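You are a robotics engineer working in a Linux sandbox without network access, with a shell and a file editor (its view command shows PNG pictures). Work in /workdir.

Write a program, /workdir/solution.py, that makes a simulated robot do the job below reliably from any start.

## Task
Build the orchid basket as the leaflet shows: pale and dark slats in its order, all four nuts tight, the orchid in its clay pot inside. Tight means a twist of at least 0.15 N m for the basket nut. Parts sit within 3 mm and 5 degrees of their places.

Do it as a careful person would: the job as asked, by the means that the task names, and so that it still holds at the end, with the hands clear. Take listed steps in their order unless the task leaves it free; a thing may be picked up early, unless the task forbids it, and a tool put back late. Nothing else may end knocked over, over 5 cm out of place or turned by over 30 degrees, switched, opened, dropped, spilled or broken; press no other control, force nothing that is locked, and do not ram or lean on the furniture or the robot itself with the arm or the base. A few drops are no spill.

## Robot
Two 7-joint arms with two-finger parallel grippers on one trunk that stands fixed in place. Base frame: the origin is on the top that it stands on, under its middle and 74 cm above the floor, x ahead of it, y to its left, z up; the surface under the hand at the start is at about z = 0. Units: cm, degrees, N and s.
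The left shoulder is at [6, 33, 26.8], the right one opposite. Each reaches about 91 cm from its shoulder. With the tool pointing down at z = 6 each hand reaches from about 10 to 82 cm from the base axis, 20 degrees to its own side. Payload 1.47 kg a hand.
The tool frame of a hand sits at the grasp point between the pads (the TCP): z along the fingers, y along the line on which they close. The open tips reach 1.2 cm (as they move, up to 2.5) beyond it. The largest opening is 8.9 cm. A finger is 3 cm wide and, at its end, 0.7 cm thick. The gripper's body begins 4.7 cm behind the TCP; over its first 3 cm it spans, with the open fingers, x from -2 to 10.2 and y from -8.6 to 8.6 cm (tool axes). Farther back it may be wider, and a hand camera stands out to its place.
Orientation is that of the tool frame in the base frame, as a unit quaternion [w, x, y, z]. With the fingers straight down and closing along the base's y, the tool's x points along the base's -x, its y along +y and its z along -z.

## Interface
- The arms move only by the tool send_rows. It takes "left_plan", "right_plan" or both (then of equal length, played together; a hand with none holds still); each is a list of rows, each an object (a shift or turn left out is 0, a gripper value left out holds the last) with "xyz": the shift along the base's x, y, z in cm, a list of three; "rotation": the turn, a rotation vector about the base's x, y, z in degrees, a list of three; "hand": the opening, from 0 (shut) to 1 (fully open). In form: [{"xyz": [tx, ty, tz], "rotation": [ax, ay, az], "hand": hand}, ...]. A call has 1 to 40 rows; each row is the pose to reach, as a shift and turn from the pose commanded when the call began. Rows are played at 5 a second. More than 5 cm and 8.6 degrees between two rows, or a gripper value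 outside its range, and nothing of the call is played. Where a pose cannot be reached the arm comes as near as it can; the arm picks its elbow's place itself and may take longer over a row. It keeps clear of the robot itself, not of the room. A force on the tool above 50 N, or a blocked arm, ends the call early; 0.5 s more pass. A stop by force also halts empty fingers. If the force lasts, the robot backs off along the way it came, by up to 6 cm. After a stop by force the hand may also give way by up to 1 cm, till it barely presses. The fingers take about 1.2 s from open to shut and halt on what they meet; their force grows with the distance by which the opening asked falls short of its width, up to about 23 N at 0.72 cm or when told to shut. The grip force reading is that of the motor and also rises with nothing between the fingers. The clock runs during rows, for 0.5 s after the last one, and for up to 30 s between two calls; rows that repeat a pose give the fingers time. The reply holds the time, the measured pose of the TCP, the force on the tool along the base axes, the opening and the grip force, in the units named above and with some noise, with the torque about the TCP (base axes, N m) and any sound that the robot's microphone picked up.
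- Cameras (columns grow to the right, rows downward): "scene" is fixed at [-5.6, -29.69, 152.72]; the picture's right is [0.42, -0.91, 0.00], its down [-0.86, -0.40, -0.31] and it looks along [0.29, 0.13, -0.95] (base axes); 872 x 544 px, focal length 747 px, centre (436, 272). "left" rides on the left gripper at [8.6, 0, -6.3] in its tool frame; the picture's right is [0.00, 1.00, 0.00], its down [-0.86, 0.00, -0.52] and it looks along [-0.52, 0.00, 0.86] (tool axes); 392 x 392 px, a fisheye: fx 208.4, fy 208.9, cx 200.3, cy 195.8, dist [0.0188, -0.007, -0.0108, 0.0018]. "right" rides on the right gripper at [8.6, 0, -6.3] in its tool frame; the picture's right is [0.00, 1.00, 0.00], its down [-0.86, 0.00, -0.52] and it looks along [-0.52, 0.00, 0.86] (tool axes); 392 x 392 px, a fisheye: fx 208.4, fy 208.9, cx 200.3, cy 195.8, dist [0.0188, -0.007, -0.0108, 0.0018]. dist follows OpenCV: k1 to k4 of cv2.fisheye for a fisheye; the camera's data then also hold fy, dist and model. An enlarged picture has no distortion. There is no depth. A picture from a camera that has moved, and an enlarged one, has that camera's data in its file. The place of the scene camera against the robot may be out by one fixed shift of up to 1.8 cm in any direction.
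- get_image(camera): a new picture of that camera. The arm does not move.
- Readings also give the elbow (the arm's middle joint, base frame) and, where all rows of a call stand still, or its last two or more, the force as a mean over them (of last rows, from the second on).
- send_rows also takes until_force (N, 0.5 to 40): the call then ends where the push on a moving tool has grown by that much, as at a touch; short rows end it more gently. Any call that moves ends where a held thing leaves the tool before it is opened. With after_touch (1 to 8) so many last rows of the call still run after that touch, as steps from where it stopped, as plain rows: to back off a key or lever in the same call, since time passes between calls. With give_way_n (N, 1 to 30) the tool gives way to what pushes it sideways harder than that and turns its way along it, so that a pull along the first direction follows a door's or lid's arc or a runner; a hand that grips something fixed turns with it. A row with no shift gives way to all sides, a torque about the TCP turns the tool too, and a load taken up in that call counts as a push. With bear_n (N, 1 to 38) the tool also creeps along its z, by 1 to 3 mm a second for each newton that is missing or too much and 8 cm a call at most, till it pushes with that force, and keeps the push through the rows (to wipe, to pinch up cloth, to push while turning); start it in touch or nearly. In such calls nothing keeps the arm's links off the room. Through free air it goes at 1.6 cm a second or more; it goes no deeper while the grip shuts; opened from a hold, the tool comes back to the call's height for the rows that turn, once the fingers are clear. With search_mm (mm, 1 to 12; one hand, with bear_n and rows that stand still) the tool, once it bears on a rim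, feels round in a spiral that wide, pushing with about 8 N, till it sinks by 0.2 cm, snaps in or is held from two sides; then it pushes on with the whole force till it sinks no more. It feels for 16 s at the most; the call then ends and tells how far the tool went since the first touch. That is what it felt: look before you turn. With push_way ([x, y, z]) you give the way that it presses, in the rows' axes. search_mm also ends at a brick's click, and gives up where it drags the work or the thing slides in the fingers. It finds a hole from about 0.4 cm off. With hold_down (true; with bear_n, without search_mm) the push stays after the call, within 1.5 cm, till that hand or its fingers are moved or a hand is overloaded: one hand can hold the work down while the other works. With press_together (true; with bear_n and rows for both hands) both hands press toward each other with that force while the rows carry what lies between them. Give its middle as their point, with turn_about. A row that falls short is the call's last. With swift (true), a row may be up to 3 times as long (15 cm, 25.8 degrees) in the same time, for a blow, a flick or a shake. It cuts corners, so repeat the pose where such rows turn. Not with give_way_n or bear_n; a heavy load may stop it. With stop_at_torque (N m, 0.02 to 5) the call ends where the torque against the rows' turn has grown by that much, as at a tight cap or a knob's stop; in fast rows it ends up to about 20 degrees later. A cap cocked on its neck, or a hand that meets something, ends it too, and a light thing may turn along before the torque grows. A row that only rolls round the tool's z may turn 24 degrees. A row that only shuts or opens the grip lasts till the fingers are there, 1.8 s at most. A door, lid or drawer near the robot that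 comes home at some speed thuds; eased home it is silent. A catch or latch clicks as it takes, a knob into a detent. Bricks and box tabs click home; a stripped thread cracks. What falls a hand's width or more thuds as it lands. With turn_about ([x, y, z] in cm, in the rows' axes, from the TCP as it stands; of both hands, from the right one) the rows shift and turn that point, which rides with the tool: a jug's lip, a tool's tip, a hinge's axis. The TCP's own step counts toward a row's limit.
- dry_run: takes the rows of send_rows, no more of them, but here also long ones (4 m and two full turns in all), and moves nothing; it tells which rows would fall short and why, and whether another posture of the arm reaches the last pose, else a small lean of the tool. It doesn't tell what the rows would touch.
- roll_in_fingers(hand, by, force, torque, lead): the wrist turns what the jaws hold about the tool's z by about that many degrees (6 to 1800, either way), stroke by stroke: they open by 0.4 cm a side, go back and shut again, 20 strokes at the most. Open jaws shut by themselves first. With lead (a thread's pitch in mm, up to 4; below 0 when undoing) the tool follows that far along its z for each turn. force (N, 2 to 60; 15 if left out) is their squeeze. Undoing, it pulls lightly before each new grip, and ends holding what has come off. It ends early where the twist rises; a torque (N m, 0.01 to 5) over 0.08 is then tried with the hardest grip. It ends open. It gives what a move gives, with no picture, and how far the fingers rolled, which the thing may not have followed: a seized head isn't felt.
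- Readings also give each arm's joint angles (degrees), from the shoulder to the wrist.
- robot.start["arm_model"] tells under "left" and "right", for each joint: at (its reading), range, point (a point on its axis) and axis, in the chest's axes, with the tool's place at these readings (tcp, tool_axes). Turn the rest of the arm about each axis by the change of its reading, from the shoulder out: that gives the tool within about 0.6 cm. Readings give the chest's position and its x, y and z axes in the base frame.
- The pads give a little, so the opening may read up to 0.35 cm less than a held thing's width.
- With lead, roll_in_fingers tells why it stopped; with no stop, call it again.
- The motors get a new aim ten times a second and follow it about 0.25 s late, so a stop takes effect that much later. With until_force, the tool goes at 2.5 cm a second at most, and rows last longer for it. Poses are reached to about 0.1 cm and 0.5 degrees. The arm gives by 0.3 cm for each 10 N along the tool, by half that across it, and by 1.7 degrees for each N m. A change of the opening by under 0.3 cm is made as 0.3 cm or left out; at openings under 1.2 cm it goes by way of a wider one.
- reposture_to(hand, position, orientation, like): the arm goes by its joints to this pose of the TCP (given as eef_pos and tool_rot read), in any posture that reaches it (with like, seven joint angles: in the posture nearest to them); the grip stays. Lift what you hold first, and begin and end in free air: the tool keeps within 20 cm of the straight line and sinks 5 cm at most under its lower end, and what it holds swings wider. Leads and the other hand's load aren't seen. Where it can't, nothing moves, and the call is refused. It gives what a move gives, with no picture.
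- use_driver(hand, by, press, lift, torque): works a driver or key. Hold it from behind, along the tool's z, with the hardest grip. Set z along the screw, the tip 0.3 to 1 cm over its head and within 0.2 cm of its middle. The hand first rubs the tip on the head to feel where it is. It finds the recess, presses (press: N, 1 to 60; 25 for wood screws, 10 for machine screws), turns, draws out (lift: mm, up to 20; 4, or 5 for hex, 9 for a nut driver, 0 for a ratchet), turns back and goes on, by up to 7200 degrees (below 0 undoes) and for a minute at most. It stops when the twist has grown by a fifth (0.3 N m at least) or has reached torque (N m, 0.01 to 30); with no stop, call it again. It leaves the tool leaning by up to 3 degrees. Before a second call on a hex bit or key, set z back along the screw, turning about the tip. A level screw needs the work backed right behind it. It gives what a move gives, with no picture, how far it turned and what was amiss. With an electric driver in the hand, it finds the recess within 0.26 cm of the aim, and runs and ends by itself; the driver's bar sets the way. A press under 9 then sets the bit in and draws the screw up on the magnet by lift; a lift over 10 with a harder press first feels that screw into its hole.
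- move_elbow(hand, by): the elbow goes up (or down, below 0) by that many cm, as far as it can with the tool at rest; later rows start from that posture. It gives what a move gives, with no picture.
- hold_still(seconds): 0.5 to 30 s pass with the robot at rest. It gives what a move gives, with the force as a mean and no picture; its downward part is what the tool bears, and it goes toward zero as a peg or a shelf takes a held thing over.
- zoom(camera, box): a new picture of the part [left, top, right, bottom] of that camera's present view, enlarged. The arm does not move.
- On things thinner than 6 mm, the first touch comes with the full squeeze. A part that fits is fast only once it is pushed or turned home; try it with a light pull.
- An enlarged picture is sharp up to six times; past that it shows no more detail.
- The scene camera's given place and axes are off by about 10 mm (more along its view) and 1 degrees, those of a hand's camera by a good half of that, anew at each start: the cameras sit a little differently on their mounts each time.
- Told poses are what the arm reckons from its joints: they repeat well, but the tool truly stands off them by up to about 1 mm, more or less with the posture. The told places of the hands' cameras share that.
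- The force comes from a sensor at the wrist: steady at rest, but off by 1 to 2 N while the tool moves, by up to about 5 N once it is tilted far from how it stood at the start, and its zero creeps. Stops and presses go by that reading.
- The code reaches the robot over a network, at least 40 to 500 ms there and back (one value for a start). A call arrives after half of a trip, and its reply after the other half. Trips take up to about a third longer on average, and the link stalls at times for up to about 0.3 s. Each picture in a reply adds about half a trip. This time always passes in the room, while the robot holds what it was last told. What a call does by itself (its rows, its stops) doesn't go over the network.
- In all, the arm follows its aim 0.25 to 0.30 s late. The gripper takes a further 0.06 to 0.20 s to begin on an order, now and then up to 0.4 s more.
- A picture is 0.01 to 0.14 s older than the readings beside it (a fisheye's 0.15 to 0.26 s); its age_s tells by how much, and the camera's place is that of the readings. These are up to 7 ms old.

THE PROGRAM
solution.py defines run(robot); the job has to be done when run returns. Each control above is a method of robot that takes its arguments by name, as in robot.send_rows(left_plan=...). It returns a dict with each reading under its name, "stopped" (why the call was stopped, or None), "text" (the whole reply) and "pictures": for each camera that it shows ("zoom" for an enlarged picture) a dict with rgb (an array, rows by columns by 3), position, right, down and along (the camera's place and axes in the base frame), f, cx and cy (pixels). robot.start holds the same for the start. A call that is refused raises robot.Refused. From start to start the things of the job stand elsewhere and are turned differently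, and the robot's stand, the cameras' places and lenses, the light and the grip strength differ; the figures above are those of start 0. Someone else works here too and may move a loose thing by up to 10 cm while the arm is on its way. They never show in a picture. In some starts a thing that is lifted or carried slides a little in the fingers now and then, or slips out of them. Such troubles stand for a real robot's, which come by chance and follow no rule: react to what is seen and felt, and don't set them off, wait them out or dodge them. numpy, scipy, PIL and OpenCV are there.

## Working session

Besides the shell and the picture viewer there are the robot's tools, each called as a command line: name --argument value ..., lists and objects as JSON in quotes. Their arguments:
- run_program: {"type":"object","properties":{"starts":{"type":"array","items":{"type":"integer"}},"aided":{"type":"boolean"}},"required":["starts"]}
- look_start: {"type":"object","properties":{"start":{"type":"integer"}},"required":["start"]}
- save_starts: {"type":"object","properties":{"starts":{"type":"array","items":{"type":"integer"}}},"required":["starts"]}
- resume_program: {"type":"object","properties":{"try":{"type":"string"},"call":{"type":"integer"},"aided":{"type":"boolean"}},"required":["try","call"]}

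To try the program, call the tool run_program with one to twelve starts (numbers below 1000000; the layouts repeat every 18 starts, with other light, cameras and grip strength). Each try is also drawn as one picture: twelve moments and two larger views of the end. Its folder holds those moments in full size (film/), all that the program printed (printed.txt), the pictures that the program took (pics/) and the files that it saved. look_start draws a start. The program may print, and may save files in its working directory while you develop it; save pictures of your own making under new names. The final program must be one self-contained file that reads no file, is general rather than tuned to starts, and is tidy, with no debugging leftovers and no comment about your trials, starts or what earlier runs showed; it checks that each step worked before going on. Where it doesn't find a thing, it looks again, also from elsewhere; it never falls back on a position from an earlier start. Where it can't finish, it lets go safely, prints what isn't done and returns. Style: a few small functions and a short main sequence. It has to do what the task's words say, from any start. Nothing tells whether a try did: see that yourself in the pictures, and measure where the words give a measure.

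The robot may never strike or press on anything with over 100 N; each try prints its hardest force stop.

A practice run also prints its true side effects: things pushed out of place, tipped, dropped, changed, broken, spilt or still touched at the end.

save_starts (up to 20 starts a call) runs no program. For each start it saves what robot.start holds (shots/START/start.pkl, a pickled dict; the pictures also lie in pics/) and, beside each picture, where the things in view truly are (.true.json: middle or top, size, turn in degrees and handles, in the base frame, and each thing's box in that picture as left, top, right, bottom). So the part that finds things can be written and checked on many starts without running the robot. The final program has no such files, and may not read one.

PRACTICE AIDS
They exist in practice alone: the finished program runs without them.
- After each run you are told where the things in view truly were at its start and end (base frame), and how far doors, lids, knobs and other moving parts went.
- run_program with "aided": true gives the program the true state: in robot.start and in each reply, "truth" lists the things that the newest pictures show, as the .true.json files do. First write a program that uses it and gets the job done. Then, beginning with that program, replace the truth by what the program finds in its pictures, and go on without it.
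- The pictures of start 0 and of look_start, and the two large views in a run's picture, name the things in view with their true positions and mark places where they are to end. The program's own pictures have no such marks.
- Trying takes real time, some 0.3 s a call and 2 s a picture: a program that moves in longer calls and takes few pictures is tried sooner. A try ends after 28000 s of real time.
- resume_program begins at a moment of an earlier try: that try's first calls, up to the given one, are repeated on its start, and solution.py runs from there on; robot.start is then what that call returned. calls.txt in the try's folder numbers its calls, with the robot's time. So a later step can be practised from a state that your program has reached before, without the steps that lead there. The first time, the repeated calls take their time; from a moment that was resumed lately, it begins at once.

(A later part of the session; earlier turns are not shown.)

```bash
cd /workdir && cat src/d_fit.py src/e_arm.py
```

```text
# ---------------------------------------------------------------- measuring things

def find_edges(view, points, outward, reach):
    """The first clear change of colour along each outward direction, and how strong it is."""
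    steps = np.linspace(-reach, reach, 41)
    profiles = view.sample(points[:, None] + outward[:, None] * steps[:, None])
    slope = np.linalg.norm(np.gradient(cv2.GaussianBlur(profiles, (9, 1), 1.6), axis=1), axis=2)
    inner = slope[:, 1:-1]
    peak = (inner >= slope[:, :-2]) & (inner > slope[:, 2:]) & (inner > 0.6 * inner.max(1, keepdims=True))
    rows, at = np.arange(len(points)), peak.argmax(1) + 1
    before, top, after = (slope[rows, at + k] for k in (-1, 0, 1))
    nudge = np.clip(0.5 * (before - after) / (before - 2 * top + after - 1e-6), -0.5, 0.5)
    shift = steps[at] + nudge * (steps[1] - steps[0])
    return points + outward * shift[:, None], top * peak.any(1)


def fit_outline(view, outline, start, spread, reaches):
    """Fits outline(values) -> (points, outward directions) to the picture's edges.

    Returns the values and the share of the outline that lies on an edge.
    """
    values = start = np.array(start, float)
    for reach in reaches:
        points, outward = outline(values)
        edges, strength = find_edges(view, points, outward, reach)
        seen = view.pixel(edges)
        normal = (view.pixel(edges + 0.01 * np.cross(UP, outward)) - seen)[:, ::-1] * [1, -1]
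        normal /= ((view.pixel(edges + outward * 0.01) - seen) * normal).sum(1, keepdims=True) / 0.01
        weight = np.minimum(strength / (np.median(strength) + 1e-6), 1)

        def misses(trial):
            return ((view.pixel(outline(trial)[0]) - seen) * normal).sum(1)

        values = least_squares(lambda trial: np.r_[misses(trial) * weight / (0.12 * reach), (trial - start) / spread],
                               values, loss="cauchy", x_scale=spread).x
    return values, np.mean((abs(misses(values)) < 0.07) & (weight > 0.3))


def fit_circle(view, middle, radius, reaches, hole=False):
    """The middle of a level circle, and the share of it that was seen."""
    spokes = heading(np.arange(0.0, 360, 12))

    def outline(values):
        return at_height(values, middle[2]) + values[2] * spokes, -spokes if hole else spokes

    values, share = fit_outline(view, outline, [*middle[:2], radius], [1, 1, 0.02], reaches)
    return at_height(values, middle[2]), share


def find_hole(view, near, radius, search):
    """The middle of a dark hole in a lighter level face, or None."""
    step = 0.05
    points = grid(near, search + 1, search + 1, step, near[2])
    light = cv2.GaussianBlur(view.sample(points)[..., 0], (0, 0), 0.25 * radius / step)
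    round_it = np.round(heading(np.arange(0.0, 360, 45))[:, :2] * (radius + 0.28) / step).astype(int)
    face = np.min([np.roll(light, shift, (0, 1)) for shift in round_it], axis=0)
    depth = (face - cv2.GaussianBlur(light, (0, 0), 0.3 * radius / step)) / (face + 20) * (gap(points, near) < search)
    if depth.max() < 0.12:
        return None
    middle, share = fit_circle(view, points[np.unravel_index(depth.argmax(), depth.shape)], radius, (0.25, 0.2), True)
    return middle if share > 0.35 else None


def slat_holes(view, slat):
    return [find_hole(view, slat.point(along, 0, SLAT_HEIGHT), SLAT_HOLE, 0.8) for along in (-ROD_OFFSET, ROD_OFFSET)]


def find_cane(view, orchid):
    """The orchid's exact place from the light top of its cane, or None."""
    step = 0.05
    points = grid(orchid.place, 2.5, 2.5, step, orchid.place[2] + CANE_TOP)
    shade = view.sample(points, colour_classes(view.rgb)["cane"])
    spot = cv2.GaussianBlur(shade, (0, 0), 0.2 / step) - cv2.GaussianBlur(shade, (0, 0), 0.6 / step)
    note("   cane", spot.max(), points[np.unravel_index(spot.argmax(), spot.shape)])
    if spot.max() < 0.1:
        return None
    return replace(orchid, place=points[np.unravel_index(spot.argmax(), spot.shape)] - CANE_TOP * UP)


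def measure(view, thing):
    """A part's exact place from a close picture, or None if it isn't there."""
    if thing.kind in LAYERS:
        holes = slat_holes(view, thing)
        if any(hole is None for hole in holes) or abs(gap(*holes) - 2 * ROD_OFFSET) > 0.3:
            return None
        return replace(thing, place=at_height(sum(holes) / 2, 0), yaw=bearing(holes[1] - holes[0]))
    if thing.kind == "orchid":
        orchid = find_cane(view, thing)
        return orchid and Plan(view).flowers(orchid)
    if thing.kind == "nut":
        middle = find_hole(view, thing.place + NUT_HEIGHT * UP, NUT_HOLE, 0.9)
        return None if middle is None else replace(thing, place=middle - NUT_HEIGHT * UP)
    middle, share = fit_circle(view, thing.place + POT_HEIGHT * UP, POT_RADIUS, (0.6, 0.3, 0.2))
    note("   measure", thing.kind, middle, share)
    return replace(thing, place=middle - POT_HEIGHT * UP) if share > 0.45 else None


def find_rods(view, basket, corners):
    """The basket's place roughly, from the pattern of bare metal tips that lies nearest to it."""
    step, z = 0.1, ROD_TOP - 0.5
    metal = view.sample(grid(basket.place, 12, 12, step, z), colour_classes(view.rgb)["steel"])
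    blobs = cv2.GaussianBlur(metal, (0, 0), 0.2 / step) - cv2.GaussianBlur(metal, (0, 0), 0.6 / step)
    places, best = grid(basket.place, 1.5, 1.5, step, 0), replace(basket, score=-1)
    for turn in np.arange(-25.0, 25.1, 1):
        frame = Thing("", np.zeros(2), basket.yaw + turn)
        cells = [np.round((frame.point(*corner, 0)[:2] + 10.5) / step).astype(int) for corner in corners]
        score = np.mean([np.minimum(blobs[i:i + len(places), j:j + len(places)], 0.6) for i, j in cells], axis=0)
        score -= 0.004 * abs(turn) + 0.03 * gap(places, basket.place)
        if score.max() > best.score:
            best = Thing("basket", places[np.unravel_index(score.argmax(), score.shape)], frame.yaw, score.max())
    return best


def fit_rods(view, basket, corners):
    """The basket's place from the outlines of its bare rod tips; its score is the share that was seen."""
    flank = np.linspace(STACK_TOP + 0.1, ROD_TOP - 0.7, 4)
    turns = np.r_[np.arange(0, 360, 30), [-90] * 4, [90] * 4]
    radii = np.r_[[ROD_FACE] * 12, [ROD_RADIUS] * 8][:, None]
    heights = np.r_[[ROD_TOP] * 12, flank, flank][:, None] * UP

    def outline(values):
        rods = np.array([Thing("basket", values[:2], values[2]).point(*corner, 0) for corner in corners])
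        spokes = np.array([heading(bearing(rod - view.eye) + turns) for rod in rods])
        ways = np.where(radii == ROD_FACE, spokes, -spokes)
        return (rods[:, None] + radii * spokes + heights).reshape(-1, 3), ways.reshape(-1, 3)

    values, share = fit_outline(view, outline, [*basket.place[:2], basket.yaw], [1, 1, 2], (0.3, 0.2, 0.15))
    return Thing("basket", at_height(values, 0), values[2], share)


def along_grain(view, basket):
    """The bare floor, turned so that its heading follows the grain of its wood."""
    shade = np.log(view.sample(grid(basket.place, 7, 7, 0.1, FLOOR_TOP, basket.yaw)).sum(2) + 20)
    shade = cv2.GaussianBlur(shade, (0, 0), 2)
    along, across = (np.abs(np.median(np.diff(shade, axis=axis), axis=1 - axis)).mean() for axis in (0, 1))
    note("grain", along * 1000, across * 1000, basket.yaw)
    return replace(basket, yaw=basket.yaw + (90 if along > across else 0))


def top_edges(kind):
    """Points on the edges of a slat's or a nut's top, in its own frame, and the outward direction at each."""
    along, across, spokes = heading(0.0), heading(90.0), heading(np.arange(0.0, 360, 24))
    if kind == "nut":
        return np.r_[NUT_RADIUS * spokes, NUT_HOLE * spokes] + NUT_HEIGHT * UP, np.r_[spokes, -spokes]
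    side, end = np.linspace(-7.5, 7.5, 21)[:, None] * along, np.linspace(-0.7, 0.7, 5)[:, None] * across
    parts = [(sign * ROD_OFFSET * along + SLAT_HOLE * spokes, -spokes) for sign in (1, -1)]
    parts += [(side + sign * SLAT_WIDTH / 2 * across, [sign * across] * len(side)) for sign in (1, -1)]
    parts += [(end + sign * SLAT_LENGTH / 2 * along, [sign * along] * len(end)) for sign in (1, -1)]
    points, outward = (np.concatenate(column) for column in zip(*parts))
    return points + SLAT_HEIGHT * UP, outward


def find_hold(view, hand, hold, kind):
    """Roughly how a part sits in the fingers, where it may have slid or tipped."""
    points, outward = top_edges(kind)
    log = cv2.GaussianBlur(np.log(view.rgb + 20), (0, 0), 0.8)
    slopes = np.dstack([np.linalg.norm(np.gradient(log, axis=axis), axis=2) for axis in (0, 1)])
    slopes /= slopes + 0.05
    slides = np.array(list(product(np.arange(-2.5, 2.51, 0.1), [0], np.arange(-0.8, 0.81, 0.1))))
    trials = []
    for tip in np.arange(-15.0, 15.1, 1):
        seen = view.sample(carried(hand, replace(hold, lean=hold.lean + tip), points - slides[:, None]), slopes)
        match = (seen * abs(outward[:, :2])).sum(2).mean(1) - 0.03 * abs(slides[:, 2]) - 0.002 * abs(tip)
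        trials.append((match.max(), tip, match.argmax()))
    _, tip, slide = max(trials)
    return Pose(hold.place + slides[slide], hold.yaw, hold.lean + tip)


def fit_hold(view, hand, hold, kind, turns):
    """Exactly how a part sits in the fingers, and the share of its outline that was seen.

    turns tells by how many degrees the yaw and the lean of the given hold may be out.
    """
    points, outward = top_edges(kind)
    inside = (abs(view.pixel(carried(hand, hold, points)) / len(view.rgb) - 0.5) < 0.46).all(1)
    points, outward = points[inside], outward[inside]

    def outline(values):
        on, beside = carried(hand, Pose(values[:3], *values[3:]), np.array([points, points + outward]))
        return on, beside - on

    values, share = fit_outline(view, outline, [*hold.place, hold.yaw, hold.lean], [0.3, 0.3, 0.3, *turns], (0.2, 0.15, 0.15))
    return Pose(values[:3], *values[3:]), share


def fit_mount(views):
    """How a hand camera really sits, from the slats' holes as seen from several poses."""
    marks, sightings = [], []
    for number, view in enumerate(views):
        plan = Plan(view, 22.0)
        for slat in plan.slats("pale") + plan.slats("dark"):
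            for hole in slat_holes(view, slat):
                if hole is None or gap(hole, view.eye) > 1.3 * view.eye[2]:
                    continue
                known = [k for k, mark in enumerate(marks) if gap(mark, hole) < 2.0]
                marks += [] if known else [hole]
                sightings.append((number, known[0] if known else len(marks) - 1, *view.pixel(hole)))
    if len(sightings) - len(marks) < 10:
        return None
    sightings = np.array(sightings)
    numbers, which = sightings[:, :2].T.astype(int)

    def misses(values):
        places = np.c_[values[6:].reshape(-1, 2), np.full(len(marks), SLAT_HEIGHT)]
        pixels = np.array([View(view.picture, values[:6]).pixel(places) for view in views])
        return np.r_[(pixels[numbers, which] - sightings[:, 2:]).ravel() / 0.4, values[:6]]

    start = np.r_[np.zeros(6), np.array(marks)[:, :2].ravel()]
    fit = least_squares(misses, least_squares(misses, start, loss="soft_l1").x, loss="cauchy")
    note("mount", fit.x[:6], len(sightings), len(marks), np.median(abs(fit.fun)) * 0.4)
    return fit.x[:6] if np.median(abs(fit.fun)) < 1.2 else None



# ---------------------------------------------------------------- arms

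def finger_reach(opening):
    """How far the fingertips stand out beyond the TCP."""
    return np.sqrt(30.25 - (opening / 2 - 0.9) ** 2) - 3


def clearance(pose, opening, obstacles):
    """The least distance from the hand, and the way it comes in by, to any of these points."""
    tip, half = finger_reach(opening), opening / 2
    back, front, side, end = np.array([
        (-1.5, 1.5, half + 0.75, tip), (-1.5, 1.5, half + 1.35, tip - 1.4), (-1.5, 1.5, half + 2.0, tip - 3.3),
        (-1.5, 1.5, half + 3.4, tip - 4.6), (-0.9, 0.9, 5.7 + 0.34 * opening, tip - 6.0),
        (-3.0, 3.0, 5.3, -4.5), (-3.9, 3.9, 5.3, -8.0), (-5.8, 11.0, 2.5, -8.5), (7.0, 11.0, 2.5, -6.0),
    ]).T[..., None]
    x, y, z = ((obstacles[gap(obstacles, pose.place) < 26] - pose.place) @ pose.turn.as_matrix()).T
    return np.max([back - x, x - front, abs(y) - side, z - end], axis=0).min(initial=9.0)


class Arm:
    def __init__(self, robot, side, readings):
        self.robot, self.side, self.readings = robot, side, readings
        self.model = {name: np.array(value) for name, value in robot.start["arm_model"][side].items()}
        self.outward = 1 if side == "left" else -1
        self.shoulder = self.model["point"][0] + robot.start["chest position"]
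        self.mount = np.zeros(6)
        self.wall = self.shoulder[1] + 14 if side == "left" else np.inf  # the y that the arm stays short of

    def read(self, name):
        return np.array(self.readings[f"{self.side}_{name}"])

    def call(self, control, **arguments):
        reply = getattr(self.robot, control)(**arguments)
        self.readings.update(reply)
        return reply

    @property
    def turn(self):
        return Rotation.from_quat(np.roll(self.read("tool_rot"), -1))

    @property
    def pose(self):
        yaw = bearing(self.turn.apply([0, 1, 0])) + 90
        return Pose(self.read("eef_pos"), yaw, (pointing_down(yaw).inv() * self.turn).as_rotvec(degrees=True)[1])

    @property
    def width(self):
        return float(self.read("grip_width"))

    def holds(self, kind):
        return abs(self.width - GRASPS[kind].width) < 0.4

    def twist(self, pose):
        """How far the wrist is turned from having the camera on the far side of the hand."""
        return wrap(pose.yaw - bearing(pose.place - self.shoulder))

    def reaches(self, pose):
        wrist, twist = pose.place - 25 * pose.way - self.shoulder, abs(self.twist(pose))
        radius = np.hypot(*wrist[:2])
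        beside_wall = self.shoulder[1] + wrist[1] * (1 - 7.6 / radius) + 6 > self.wall
        return (11 < np.hypot(radius - 7.6, wrist[2]) < 63.5 and twist < 145 and not beside_wall
                and min(radius, gap(pose.place, self.shoulder)) > 13 + twist / 30)

    def links(self, angles):
        """The joints' points and axes, the TCP and the tool's axes at these joint angles."""
        changes = Rotation.from_rotvec(self.model["axis"] * (angles - self.model["at"])[:, None], degrees=True).as_matrix()
        turn, shift, points, axes = np.eye(3), self.shoulder - self.model["point"][0], [], []
        for point, axis, change in zip(self.model["point"], self.model["axis"], changes):
            points.append(turn @ point + shift)
            axes.append(turn @ axis)
            turn = turn @ change
            shift = points[-1] - turn @ point
        return points, axes, turn @ self.model["tcp"] + shift, turn @ self.model["tool_axes"].T

    def posture(self, pose):
        """Joint angles for a pose, with the elbow as high as the wall allows."""
        goal = pose.turn.as_matrix()

        def misses(angles):
            points, axes, tcp, tool = self.links(angles)
            elbow = points[3][1] + max(8 * axes[3][1], 0) + 5
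            return np.r_[tcp - pose.place, 30 * (tool - goal).ravel(), 0.003 * angles[2], 0.3 * max(elbow - self.wall, 0)]

        azimuth = bearing(pose.place - self.shoulder)
        plain = [-0.7 * self.outward * azimuth, -15, 0, 130, 0, 70, self.outward * self.twist(pose)]
        return least_squares(misses, plain, xtol=1e-4).x

    def is_at(self, pose, within):
        return np.linalg.norm(self.pose.place - pose.place) < within and (self.turn * pose.turn.inv()).magnitude() < 0.1 * within

    def reposture(self, pose):
        try:
            reply = self.call("reposture_to", hand=self.side, position=pose.place.tolist(),
                              orientation=np.roll(pose.turn.as_quat(), 1).tolist(), like=self.posture(pose).tolist())
        except self.robot.Refused as e:
            note("REFUSED", self.side, pose.place, pose.yaw, pose.lean, str(e)[:200])
            return False
        return not reply["stopped"]

    def swing(self, goal):
        """A move above everything, round the shoulder, in legs that end in chosen postures. True on arrival."""
        self.rise(min(goal.place[2], TRAVEL))
        if self.is_at(goal, 0.5):
            return True
        start, end = (np.array([gap(pose.place, self.shoulder), bearing(pose.place - self.shoulder),
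                                pose.place[2], self.twist(pose), pose.lean]) for pose in (self.pose, goal))
        wrist = self.outward * self.read("joint angles")[6]
        start[3] = wrist + wrap(start[3] - wrist)
        shares = np.linspace(0, 1, int(max(abs(end - start)[:2] / (20, 50))) + 2)
        astray = abs(self.posture(self.pose) - self.read("joint angles"))[2] > 10
        for radius, azimuth, z, twist, lean in start + (end - start) * shares[0 if astray else 1:, None]:
            if not self.reposture(Pose(at_height(self.shoulder + radius * heading(azimuth), z), azimuth + twist, lean)):
                return False
        return self.is_at(goal, 0.5)

    def move(self, goal, step=4.0, rest=0, **options):
        """A straight move, with rows at rest after it. False if something stopped it."""
        here, turn = self.pose.place, (goal.turn * self.turn.inv()).as_rotvec(degrees=True)
        count = min(int(max(np.linalg.norm(goal.place - here) / step, np.linalg.norm(turn) / 7)) + 1, 40 - rest)
        rows = [{"xyz": ((goal.place - here) * share).tolist(), "rotation": (turn * share).tolist()}
                for share in np.minimum(np.arange(1, count + rest + 1) / count, 1)]
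        return not self.call("send_rows", **{f"{self.side}_plan": rows}, **options)["stopped"]

    def rise(self, z):
        """Draws the hand back along its fingers to height z."""
        for _ in range(3):
            if self.pose.place[2] < z - 1:
                self.move(self.pose.drawn_to(z), 3.0)

    def feel(self, goal, rest=0, step=0.5):
        """A slow straight move that ends at a touch. True on arrival."""
        return self.move(goal, step, rest, until_force=4.0) and self.is_at(goal, 0.5)

    def settle(self, goal):
        """A short move that is corrected until the readings agree."""
        for _ in range(4):
            if not self.move(goal, 1.0, rest=2):
                return False
            if gap(self.pose.place, goal.place) < 0.06 and abs(wrap(self.pose.yaw - goal.yaw)) < 0.35:
                break
        return self.is_at(goal, 0.3)

    def grip(self, opening):
        if abs(opening - self.width) > 0.2:
            self.call("send_rows", **{f"{self.side}_plan": [{"hand": opening / FULL_OPENING}]})

    def look(self):
        return View(self.call("get_image", camera=self.side)["pictures"][self.side], self.mount)

    def zoom(self, view, points):
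        """An enlarged picture of points that lie in a view just taken."""
        pixels = view.pixel(points).reshape(-1, 2)
        half = np.clip(np.ptp(pixels, axis=0).max() / 2, 30, 150)
        middle = np.clip((pixels.max(0) + pixels.min(0)) / 2, half, len(view.rgb) - half)
        box = [*(middle - half).tolist(), *(middle + half).tolist()]
        return View(self.call("zoom", camera=self.side, box=box)["pictures"]["zoom"], self.mount)
```

```bash
cd /workdir && cat src/f_table.py src/g_job.py src/h_steps.py
```

```text
# ---------------------------------------------------------------- what lies where

def surface(thing):
    """Points on the top of a loose thing, with some room round the tall ones."""
    if thing.kind in LAYERS:
        return grid(thing.place, SLAT_LENGTH / 2, SLAT_WIDTH / 2, 0.98, SLAT_HEIGHT, thing.yaw).reshape(-1, 3)
    if thing.kind == "nut":
        return circle(thing.place, NUT_RADIUS + 0.1, NUT_HEIGHT)
    if thing.kind == "pot":
        return circle(thing.place, POT_RADIUS + 0.5, POT_HEIGHT + 0.5)
    plant = grid(thing.point(1.5, 0, 0), 9, 3, 1.5, STAND_TOP + ORCHID_TOP + 0.5, thing.yaw)
    return np.r_[plant.reshape(-1, 3), circle(thing.place, STAND_RADIUS, 6.0)]


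class Table:
    """What has been seen on the table so far."""

    def __init__(self, arms):
        self.arms = arms
        self.things, self.leaflet, self.missed = [], [], []
        self.basket, self.stack, self.bare = None, FLOOR_TOP, list(CORNERS)
        self.sides = [min(arm.shoulder[1] for arm in arms) - 9, max(arm.shoulder[1] for arm in arms) + 14]

    def of_kind(self, kind):
        return [thing for thing in self.things if thing.kind == kind]

    def follow_basket(self, plan):
        """Finds the bare floor by its outline, and the growing basket by the pot in its middle."""
        for found in plan.floors() if self.stack == FLOOR_TOP else plan.pots(FLOOR_TOP):
            if self.basket is None:
                self.basket = found
            elif plan.covers(found) and gap(found.place, self.basket.place) > 1.0:
                turn = wrap(found.yaw - self.basket.yaw, 90) if found.kind == "basket" else 0
                note("   basket follows", found.place, turn)
                self.basket = Thing("basket", found.place, self.basket.yaw + turn)

    def take_in(self, view):
        """Brings the map up to date with a picture taken with an empty hand."""
        plan = Plan(view)
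        span = [*plan.table_span(), *self.sides]
        self.sides = [min(span), max(span)]
        self.arms[0].wall = self.sides[1] - 1
        self.leaflet += [edge for edge in plan.leaflet_edge() if all(gap(edge, known) > 2 for known in self.leaflet)]
        self.follow_basket(plan)
        if self.basket is not None:
            plan.hidden = [self.basket.box(FLOOR_HALF + 0.5, self.stack)]
        found = plan.slats("pale") + plan.slats("dark") + plan.nuts() + plan.pots() + plan.orchids()
        found = [thing for thing in found if self.basket is None or max(map(abs, self.basket.local(thing.place))) > FLOOR_HALF]
        self.things = [old for old in self.things if old.kind in ("pot", "orchid") or not plan.covers(old)]
        for new in found:
            same = [old for old in self.of_kind(new.kind) if new.kind in ("pot", "orchid") or gap(old.place, new.place) < 2]
            if not same or plan.covers(new):
                self.things = [old for old in self.things if old not in same] + [new]
        return found

    def obstacles(self, without=()):
        """Points that a hand has to keep clear of."""
        parts = [surface(thing) for thing in self.things if thing not in without]
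        for z in (2.0, 12.0, 22.0, 32.0):
            parts += [circle(arm.shoulder, 6.5, z) for arm in self.arms]
            parts += [grid((40, y), 40, 0, 1.5, z)[:, 0] for y in (self.sides[0] - 3, self.sides[1] + 2)]
        for edge, back in product(self.leaflet, np.arange(0.0, 18, 1.5)):
            parts.append(grid(edge + [back, 0, 0], 0, 4.5, 1.5, 1.25 * back + 1)[0])
        if self.basket is not None and self.basket not in without:
            parts.append(grid(self.basket.place, FLOOR_HALF, FLOOR_HALF, 1.0, self.stack + 0.3, self.basket.yaw).reshape(-1, 3))
            parts += [circle(self.basket.point(*corner, 0), 1.0, ROD_TOP + 1) for corner in CORNERS]
            parts.append(circle(self.basket.place, POT_RADIUS + 0.5, FLOOR_TOP + POT_HEIGHT + 0.5))
        return np.concatenate(parts)

    def rest_pose(self, arm):
        """Where an arm waits: drawn in and turned outward, as far as the table's side allows."""
        room = arm.outward * (self.sides[arm.outward > 0] - arm.shoulder[1]) - 16
        azimuth = arm.outward * np.degrees(np.arcsin(np.clip(room / 25, -0.2, 0.85)))
        return Pose(at_height(arm.shoulder + 25 * heading(azimuth), 34), azimuth)

    def effort(self, arm, pose, kind, obstacles):
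        """How awkward it is for an arm to come down to this pose; infinite if it can't."""
        grasp = GRASPS[kind]
        other = next(other for other in self.arms if other is not arm)
        if min(gap(pose.place, other.shoulder), gap(pose.place, self.rest_pose(other).place)) < 24:
            return np.inf
        if not (arm.reaches(pose) and arm.reaches(pose.drawn_to(grasp.travel))):
            return np.inf
        room = clearance(pose, grasp.opening, obstacles)
        if room < 0.1:
            return np.inf
        misses = sum(1 + 5 * (abs(wrap(pose.yaw - old.yaw)) + abs(pose.lean - old.lean) < 10)
                     for user, old in self.missed if user is arm and gap(old.place, pose.place) < 4)
        return misses + 3 * ramp(room, 1.2, 0) + abs(gap(pose.place, arm.shoulder) - 40) / 20 + (arm.twist(pose) / 110) ** 2


# ---------------------------------------------------------------- fetching parts

@dataclass
class Errand:
    """Which arm takes which part and how; goal is its place in the basket's frame, or None if it has to be passed on."""
    cost: float
    arm: Arm = None
    thing: Thing = None
    hold: Pose = None
    goal: Thing = None

    @property
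    def held(self):
        return self.arm.holds(self.thing.kind)

    @property
    def grasp(self):
        return GRASPS[self.thing.kind]


def holds_for(kind):
    grasp = GRASPS[kind]
    for offset, lean, yaw in product(grasp.offsets, grasp.leans, (0, 180) if grasp.turns == 1 else (0,)):
        tilt = np.sin(np.radians(lean))
        yield Pose(np.array([offset, 0, grasp.height + 1.2 * abs(tilt)]) - 2 * tilt * heading(yaw), yaw, lean)


def is_fit_to_use(hold, kind):
    """Whether a part can go into the basket as it is held."""
    return -3.3 < hold.place[0] < 2.0 and abs(hold.lean) < (5 if kind == "nut" else 16)


class Hands:
    """Both arms, of which one works at a time."""

    def __init__(self, robot):
        readings = dict(robot.start)
        self.arms = [Arm(robot, side, readings) for side in ("left", "right")]
        self.table = Table(self.arms)
        self.errand = None
        for arm in self.arms:
            if arm.side in robot.start["pictures"]:
                self.table.take_in(View(robot.start["pictures"][arm.side], arm.mount))

    def use(self, arm):
        for other in self.arms:
            if other is not arm and not other.is_at(self.table.rest_pose(other), 3):
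                other.swing(self.table.rest_pose(other))
        return arm

    def survey(self, round_number=0):
        """Looks over the whole table; each round does so from other places."""
        shift, yaw = (0, 7, -5)[round_number % 3], (0, 25, -25)[round_number % 3]
        for arm in self.arms:
            self.use(arm)
            rows = [30 + shift, 49 + shift / 2]
            for y in np.arange(9.0 + shift, 75, 21):
                limit = arm.outward * self.table.sides[arm.outward > 0] - 16
                for x in rows:
                    pose = Pose(np.array([x, arm.outward * min(y, limit), 35]), yaw)
                    if arm.reaches(pose) and arm.swing(pose):
                        self.table.take_in(arm.look())
                if y > arm.outward * self.table.sides[arm.outward > 0] - 24:
                    break
                rows.reverse()

    def calibrate(self, arm):
        """Finds how an arm's camera sits by looking at the slats from five poses."""
        slats = np.array([thing.place for thing in self.table.things if thing.kind in LAYERS]).reshape(-1, 3)
        obstacles, sites = self.table.obstacles(), []
        for site in grid((36, arm.shoulder[1]), 15, 33, 3, 0).reshape(-1, 3):
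            azimuth = bearing(site - arm.shoulder)
            poses = [Pose(at_height(site, z), azimuth + twist)
                     for twist, z in ((-90, 17), (0, 26), (0, 16), (0, 9), (90, 17))]
            sites.append((ramp(gap(slats, site), 20, 8).sum(), poses))
        tries = 0
        self.use(arm).grip(SLAT_GRASP.opening)
        for _, poses in sorted(sites, key=lambda site: -site[0]):
            if tries < 3 and all(self.table.effort(arm, pose, "pale", obstacles) < 2.0 for pose in poses):
                views, tries = [], tries + 1
                for pose in poses:
                    if (arm.is_at(pose.at(arm.pose.place[2]), 1) or arm.swing(pose.at(TRAVEL))) and arm.feel(pose, rest=2):
                        views.append(arm.look())
                mount = fit_mount(views)
                if mount is not None:
                    arm.mount = mount
                    return
        raise Failed(f"the {arm.side} camera could not be calibrated")

    def delivery(self, arm, hold, goals, obstacles):
        """The least effort with which a part in this hold gets to one of the goals, and that goal."""
        if not is_fit_to_use(hold, goals[0].kind):
            return np.inf, None
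        efforts = [self.table.effort(arm, self.table.basket.locate(goal).hand(hold), goal.kind, obstacles) + goal.score
                   for goal in goals]
        return min(efforts) + 0.4 * abs(hold.lean), goals[np.argmin(efforts)]

    def plan(self, things, goals):
        """The easiest way to take one of these things; parts that lie in the basket's way go first."""
        best, kind = Errand(np.inf), goals[0].kind
        around = self.table.obstacles([self.table.basket, *things])
        nearby = {thing: self.table.obstacles([thing]) for thing in things}
        ways = [(*self.delivery(arm, hold, goals, around), arm, hold) for arm, hold in product(self.arms, holds_for(kind))]
        relay = min(way[0] for way in ways) + (np.inf if kind == "orchid" else 10)
        for effort, goal, arm, hold in ways:
            base = min(effort, relay) + 0.35 * abs(hold.place[0]) + 0.15 * abs(hold.lean)
            for thing in things:
                cost = base + 0.6 * min(gap(thing.place, self.table.basket.place), 22)
                for turned in thing.turned() if cost < best.cost else []:
                    total = cost + self.table.effort(arm, turned.hand(hold), kind, nearby[thing])
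                    if total < best.cost:
                        best = Errand(total, arm, turned, hold, goal if effort < relay else None)
        return best

    def pick(self, errand):
        """Measures a part from close by and lifts it. True if it is in the hand."""
        arm, pose = self.use(errand.arm), errand.thing.hand(errand.hold)
        above = pose.place[2] + 7.5
        arm.grip(errand.grasp.opening)
        if arm.swing(pose.drawn_to(TRAVEL)) and arm.feel(pose.drawn_to(above), rest=2):
            thing = measure(arm.look(), errand.thing)
            if thing is not None:
                errand.thing, pose = thing, thing.hand(errand.hold)
                if arm.settle(pose.drawn_to(above - 1)) and arm.feel(pose):
                    arm.grip(0)
                    if errand.held:
                        self.errand = errand
                        self.table.things = [old for old in self.table.things if gap(old.place, thing.place) > 1.5]
                    else:
                        arm.grip(errand.grasp.opening)
            else:
                note("   not measured")
        if errand.held:
            arm.move(arm.pose.at(arm.pose.place[2] + 7), 2.0)
        arm.rise(errand.grasp.travel)
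        note("   pick", errand.thing.kind, arm.side, pose.place, "yaw", wrap(pose.yaw), "tw", arm.twist(pose), "hold", errand.hold.place[0], errand.hold.lean, "cost", errand.cost, "w", arm.width, errand.goal is not None)
        if not errand.held:
            self.table.missed.append((arm, pose))
        return errand.held

    def put_down(self, errand, spot):
        arm, pose = errand.arm, spot.hand(errand.hold)
        note("   put down", spot.place, spot.yaw)
        if arm.swing(pose.at(errand.grasp.travel)) and errand.held:
            arm.feel(pose.at(pose.place[2] + 7))
            arm.feel(pose.at(pose.place[2] - 0.3))
            if errand.held and arm.is_at(pose, 1.0):
                arm.grip(errand.grasp.opening)
                self.table.things.append(spot)
        arm.rise(TRAVEL)

    def free_spot(self, errand, goals):
        """A clear spot on the table from which a held part can be brought to a goal."""
        arm, kind = errand.arm, errand.thing.kind
        obstacles = self.table.obstacles()
        nearest = cKDTree(obstacles[:, :2])
        places = grid((36, np.mean(self.table.sides)), 16, 44, 2, 0).reshape(-1, 3)
        spots = [Thing(kind, place, yaw) for place in places for yaw in ((0, 45, 90, 135) if kind in LAYERS else (0,))]
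        room = [min(nearest.query(surface(spot)[:, :2])[0].min(), 6) for spot in spots]
        for number in np.argsort([gap(spot.place, self.table.basket.place) / 30 - free for spot, free in zip(spots, room)]):
            if room[number] > 2:
                efforts = {spot: self.table.effort(arm, spot.hand(errand.hold), kind, obstacles) for spot in spots[number].turned()}
                spot = min(efforts, key=efforts.get)
                if efforts[spot] < 5 and self.plan([spot], goals).goal is not None:
                    return spot
        raise Failed(f"there is no free spot to pass the {kind} part on")

    def fetch(self, goals):
        """Picks up a part for one of these places, passing it on over the table where that is needed."""
        kind, surveys = goals[0].kind, 0
        for _ in range(12):
            errand = self.plan(self.table.of_kind(kind), goals)
            if errand.arm is None:
                surveys += 1
                if surveys > 3:
                    break
                self.survey(surveys)
                continue
            arm, pose = self.use(errand.arm), errand.thing.hand(errand.hold)
            arm.swing(pose.drawn_to(errand.grasp.travel))
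            found = self.table.take_in(arm.look())
            errand = self.plan([thing for thing in found if thing.kind == kind and gap(thing.place, errand.thing.place) < 2.5], goals)
            if errand.arm is None:
                note("   not there")
                self.table.missed.append((arm, pose))
            elif self.pick(errand):
                if errand.goal is not None:
                    return errand
                self.put_down(errand, self.free_spot(errand, goals))
        raise Failed(f"no {kind} part could be picked up")

    def locate_basket(self, arm, pose):
        """Measures the basket from above its middle, with the hand turned and as high as in pose."""
        table = self.table
        for back, aside in ((4.5, 0), (1.5, 1.5), (4.5, 0), (7.5, -1.5)):
            arm.swing(replace(pose, place=Thing("", table.basket.place, pose.yaw).point(-back, aside, pose.place[2])))
            view = arm.look()
            table.follow_basket(Plan(view))
            close = arm.zoom(view, table.basket.box(ROD_OFFSET + 2, ROD_TOP)[1::2])
            rough = find_rods(close, table.basket, table.bare)
            exact = fit_rods(close, rough, table.bare)
            note("   basket", rough.place[:2], rough.score, exact.place[:2], exact.yaw, exact.score)
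            if exact.score > 0.5:
                table.basket = exact
                return view
        raise Failed("the basket's rods are not to be seen")

    def pose_for(self, errand, foot=None, aside=0.0):
        """The hand's pose with its part at the goal; or over it, with the part's foot at some height."""
        goal = self.table.basket.locate(errand.goal)
        return replace(goal, place=goal.point(0, aside, foot or goal.place[2])).hand(errand.hold)

    def aim(self, errand, hole, aside):
        """Hovers by the goal and measures the held part and the rod for its hole in one picture. True if both showed."""
        arm, kind = errand.arm, errand.thing.kind
        self.locate_basket(arm, self.pose_for(errand).at(TRAVEL))
        hover = self.pose_for(errand, ROD_TOP + (2.5 if kind == "nut" else 1.7), aside)
        if not (errand.held and arm.swing(hover.at(TRAVEL)) and arm.feel(hover, rest=2)):
            return False
        view = arm.look()
        hold, whole = fit_hold(view, arm.pose, find_hold(view, arm.pose, errand.hold, kind), kind, (0.01 if kind == "nut" else 1, 2))
        corner = errand.goal.point(hole, 0, 0)[:2]
        round_hole = carried(arm.pose, hold, Thing(kind, np.array([hole + 0.2, 0])).box(1.9, SLAT_HEIGHT))
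        close = arm.zoom(view, np.r_[round_hole, circle(self.table.basket.point(*corner, 0), 0.9, ROD_TOP - 0.7)])
        first = hold
        hold, near = fit_hold(close, arm.pose, hold, kind, (0.01, 2 if kind == "nut" else 0.01))
        basket = fit_rods(close, self.table.basket, [corner])
        note("   aim", first.place, whole, hold.place, hold.yaw, hold.lean, near, "rod", (basket.point(*corner, 0) - self.table.basket.point(*corner, 0))[:2], basket.score)
        if min(whole, near) > 0.55:
            errand.hold = hold
        if basket.score > 0.5:
            self.table.basket = basket
        return min(whole, near) > 0.55 and is_fit_to_use(hold, kind)

    def let_go(self):
        if self.errand is not None and self.errand.held:
            self.put_down(self.errand, self.errand.thing)
        self.use(None)


# ---------------------------------------------------------------- the steps of the leaflet

def assemble(hands, goals, insert, is_in_place):
    """Fetches a part and inserts it, until a look shows it in its place."""
    for _ in range(4):
        errand = hands.fetch(goals)
        for attempt in range(4):
            if errand.held and is_fit_to_use(errand.hold, errand.thing.kind):
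                insert(hands, errand, attempt)
                errand.arm.move(errand.arm.pose.at(errand.grasp.travel), 3.0)
        if errand.held:
            hands.table.missed.append((errand.arm, hands.pose_for(errand)))
            hands.put_down(errand, errand.thing)
        elif is_in_place(hands, errand):
            return
    raise Failed(f"the {goals[0].kind} part does not go into its place")


def study_floor(hands):
    if hands.table.basket is None:
        raise Failed("the basket's floor is not to be seen")
    basket = hands.table.basket
    arm = hands.use(min(hands.arms, key=lambda arm: abs(gap(arm.shoulder, basket.place) - 40)))
    azimuth = bearing(basket.place - arm.shoulder)
    view = hands.locate_basket(arm, Pose(at_height(basket.place, TRAVEL), azimuth + wrap(basket.yaw - azimuth, 90)))
    hands.table.basket = along_grain(view, hands.table.basket)


def lower_pot(hands, errand, attempt):
    arm = errand.arm
    hands.locate_basket(arm, hands.pose_for(errand).at(errand.grasp.travel))
    seat = hands.pose_for(errand)
    above = hands.pose_for(errand, FLOOR_TOP + 1.5)
    if errand.held and arm.swing(seat.at(errand.grasp.travel)) and arm.feel(above) and arm.settle(above):
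        arm.look()
        arm.feel(seat.at(seat.place[2] - 0.6), step=0.25)
        note("   pot seated", arm.pose.place - seat.place)
        if arm.is_at(seat, 0.3):
            arm.grip(errand.grasp.opening)


def pot_is_seated(hands, errand):
    view = hands.locate_basket(errand.arm, hands.pose_for(errand).at(TRAVEL))
    goal = hands.table.basket.locate(errand.goal)
    pot = measure(view, goal)
    note("   pot is at", pot and pot.place - goal.place)
    return pot is not None and gap(pot.place, goal.place) < 0.4


def thread_slat(hands, errand, attempt):
    arm, inward = errand.arm, np.sign(errand.goal.local(np.zeros(2))[1])
    if hands.aim(errand, ROD_OFFSET, 1.9 * inward):
        arm.move(hands.pose_for(errand, ROD_TOP + 1.7))
        if arm.settle(hands.pose_for(errand, ROD_TOP + 0.7)):
            seat = hands.pose_for(errand).place[2]
            arm.feel(arm.pose.at(max(seat - 0.5, LOWEST)))
            note("   low", arm.pose.place[2], "seat", seat)
            if arm.pose.place[2] < max(seat, LOWEST) + 0.45:
                arm.grip(SLAT_WIDTH + 0.6)


def slat_is_laid(hands, errand):
    errand.arm.swing(hands.pose_for(errand).at(TRAVEL))
    view, goal = errand.arm.look(), hands.table.basket.locate(errand.goal)
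    top = grid(goal.place, 4.5, 0.6, 0.3, goal.place[2] + SLAT_HEIGHT, goal.yaw)
    note("   laid", view.sample(top, colour_classes(view.rgb)[goal.kind]).mean())
    return view.sample(top, colour_classes(view.rgb)[goal.kind]).mean() > 0.7


def seat_pot(hands):
    assemble(hands, Thing("pot", FLOOR_TOP * UP, 0.0, 0.0).turned(), lower_pot, pot_is_seated)


def lay_slats(hands, layer):
    yaw, foot = 90 * (layer % 2), FLOOR_TOP + layer * SLAT_HEIGHT
    hands.table.stack = foot + SLAT_HEIGHT
    for side in (-90, 90):
        note("layer", layer, side)
        goal = Thing(LAYERS[layer], ROD_OFFSET * heading(yaw + side) + foot * UP, yaw, 0.0)
        assemble(hands, goal.turned(), thread_slat, slat_is_laid)


def run(robot):
    hands = Hands(robot)
    DEV['hands'] = hands
    try:
        hands.survey()
        report(hands)
        for arm in hands.arms:
            hands.calibrate(arm)
        study_floor(hands)
        seat_pot(hands)
        for layer in range(len(LAYERS)):
            lay_slats(hands, layer)
        note("stack done")
    except (Failed, robot.Refused) as trouble:
        note("Not done:", trouble)
    hands.let_go()
    dump(hands)
```

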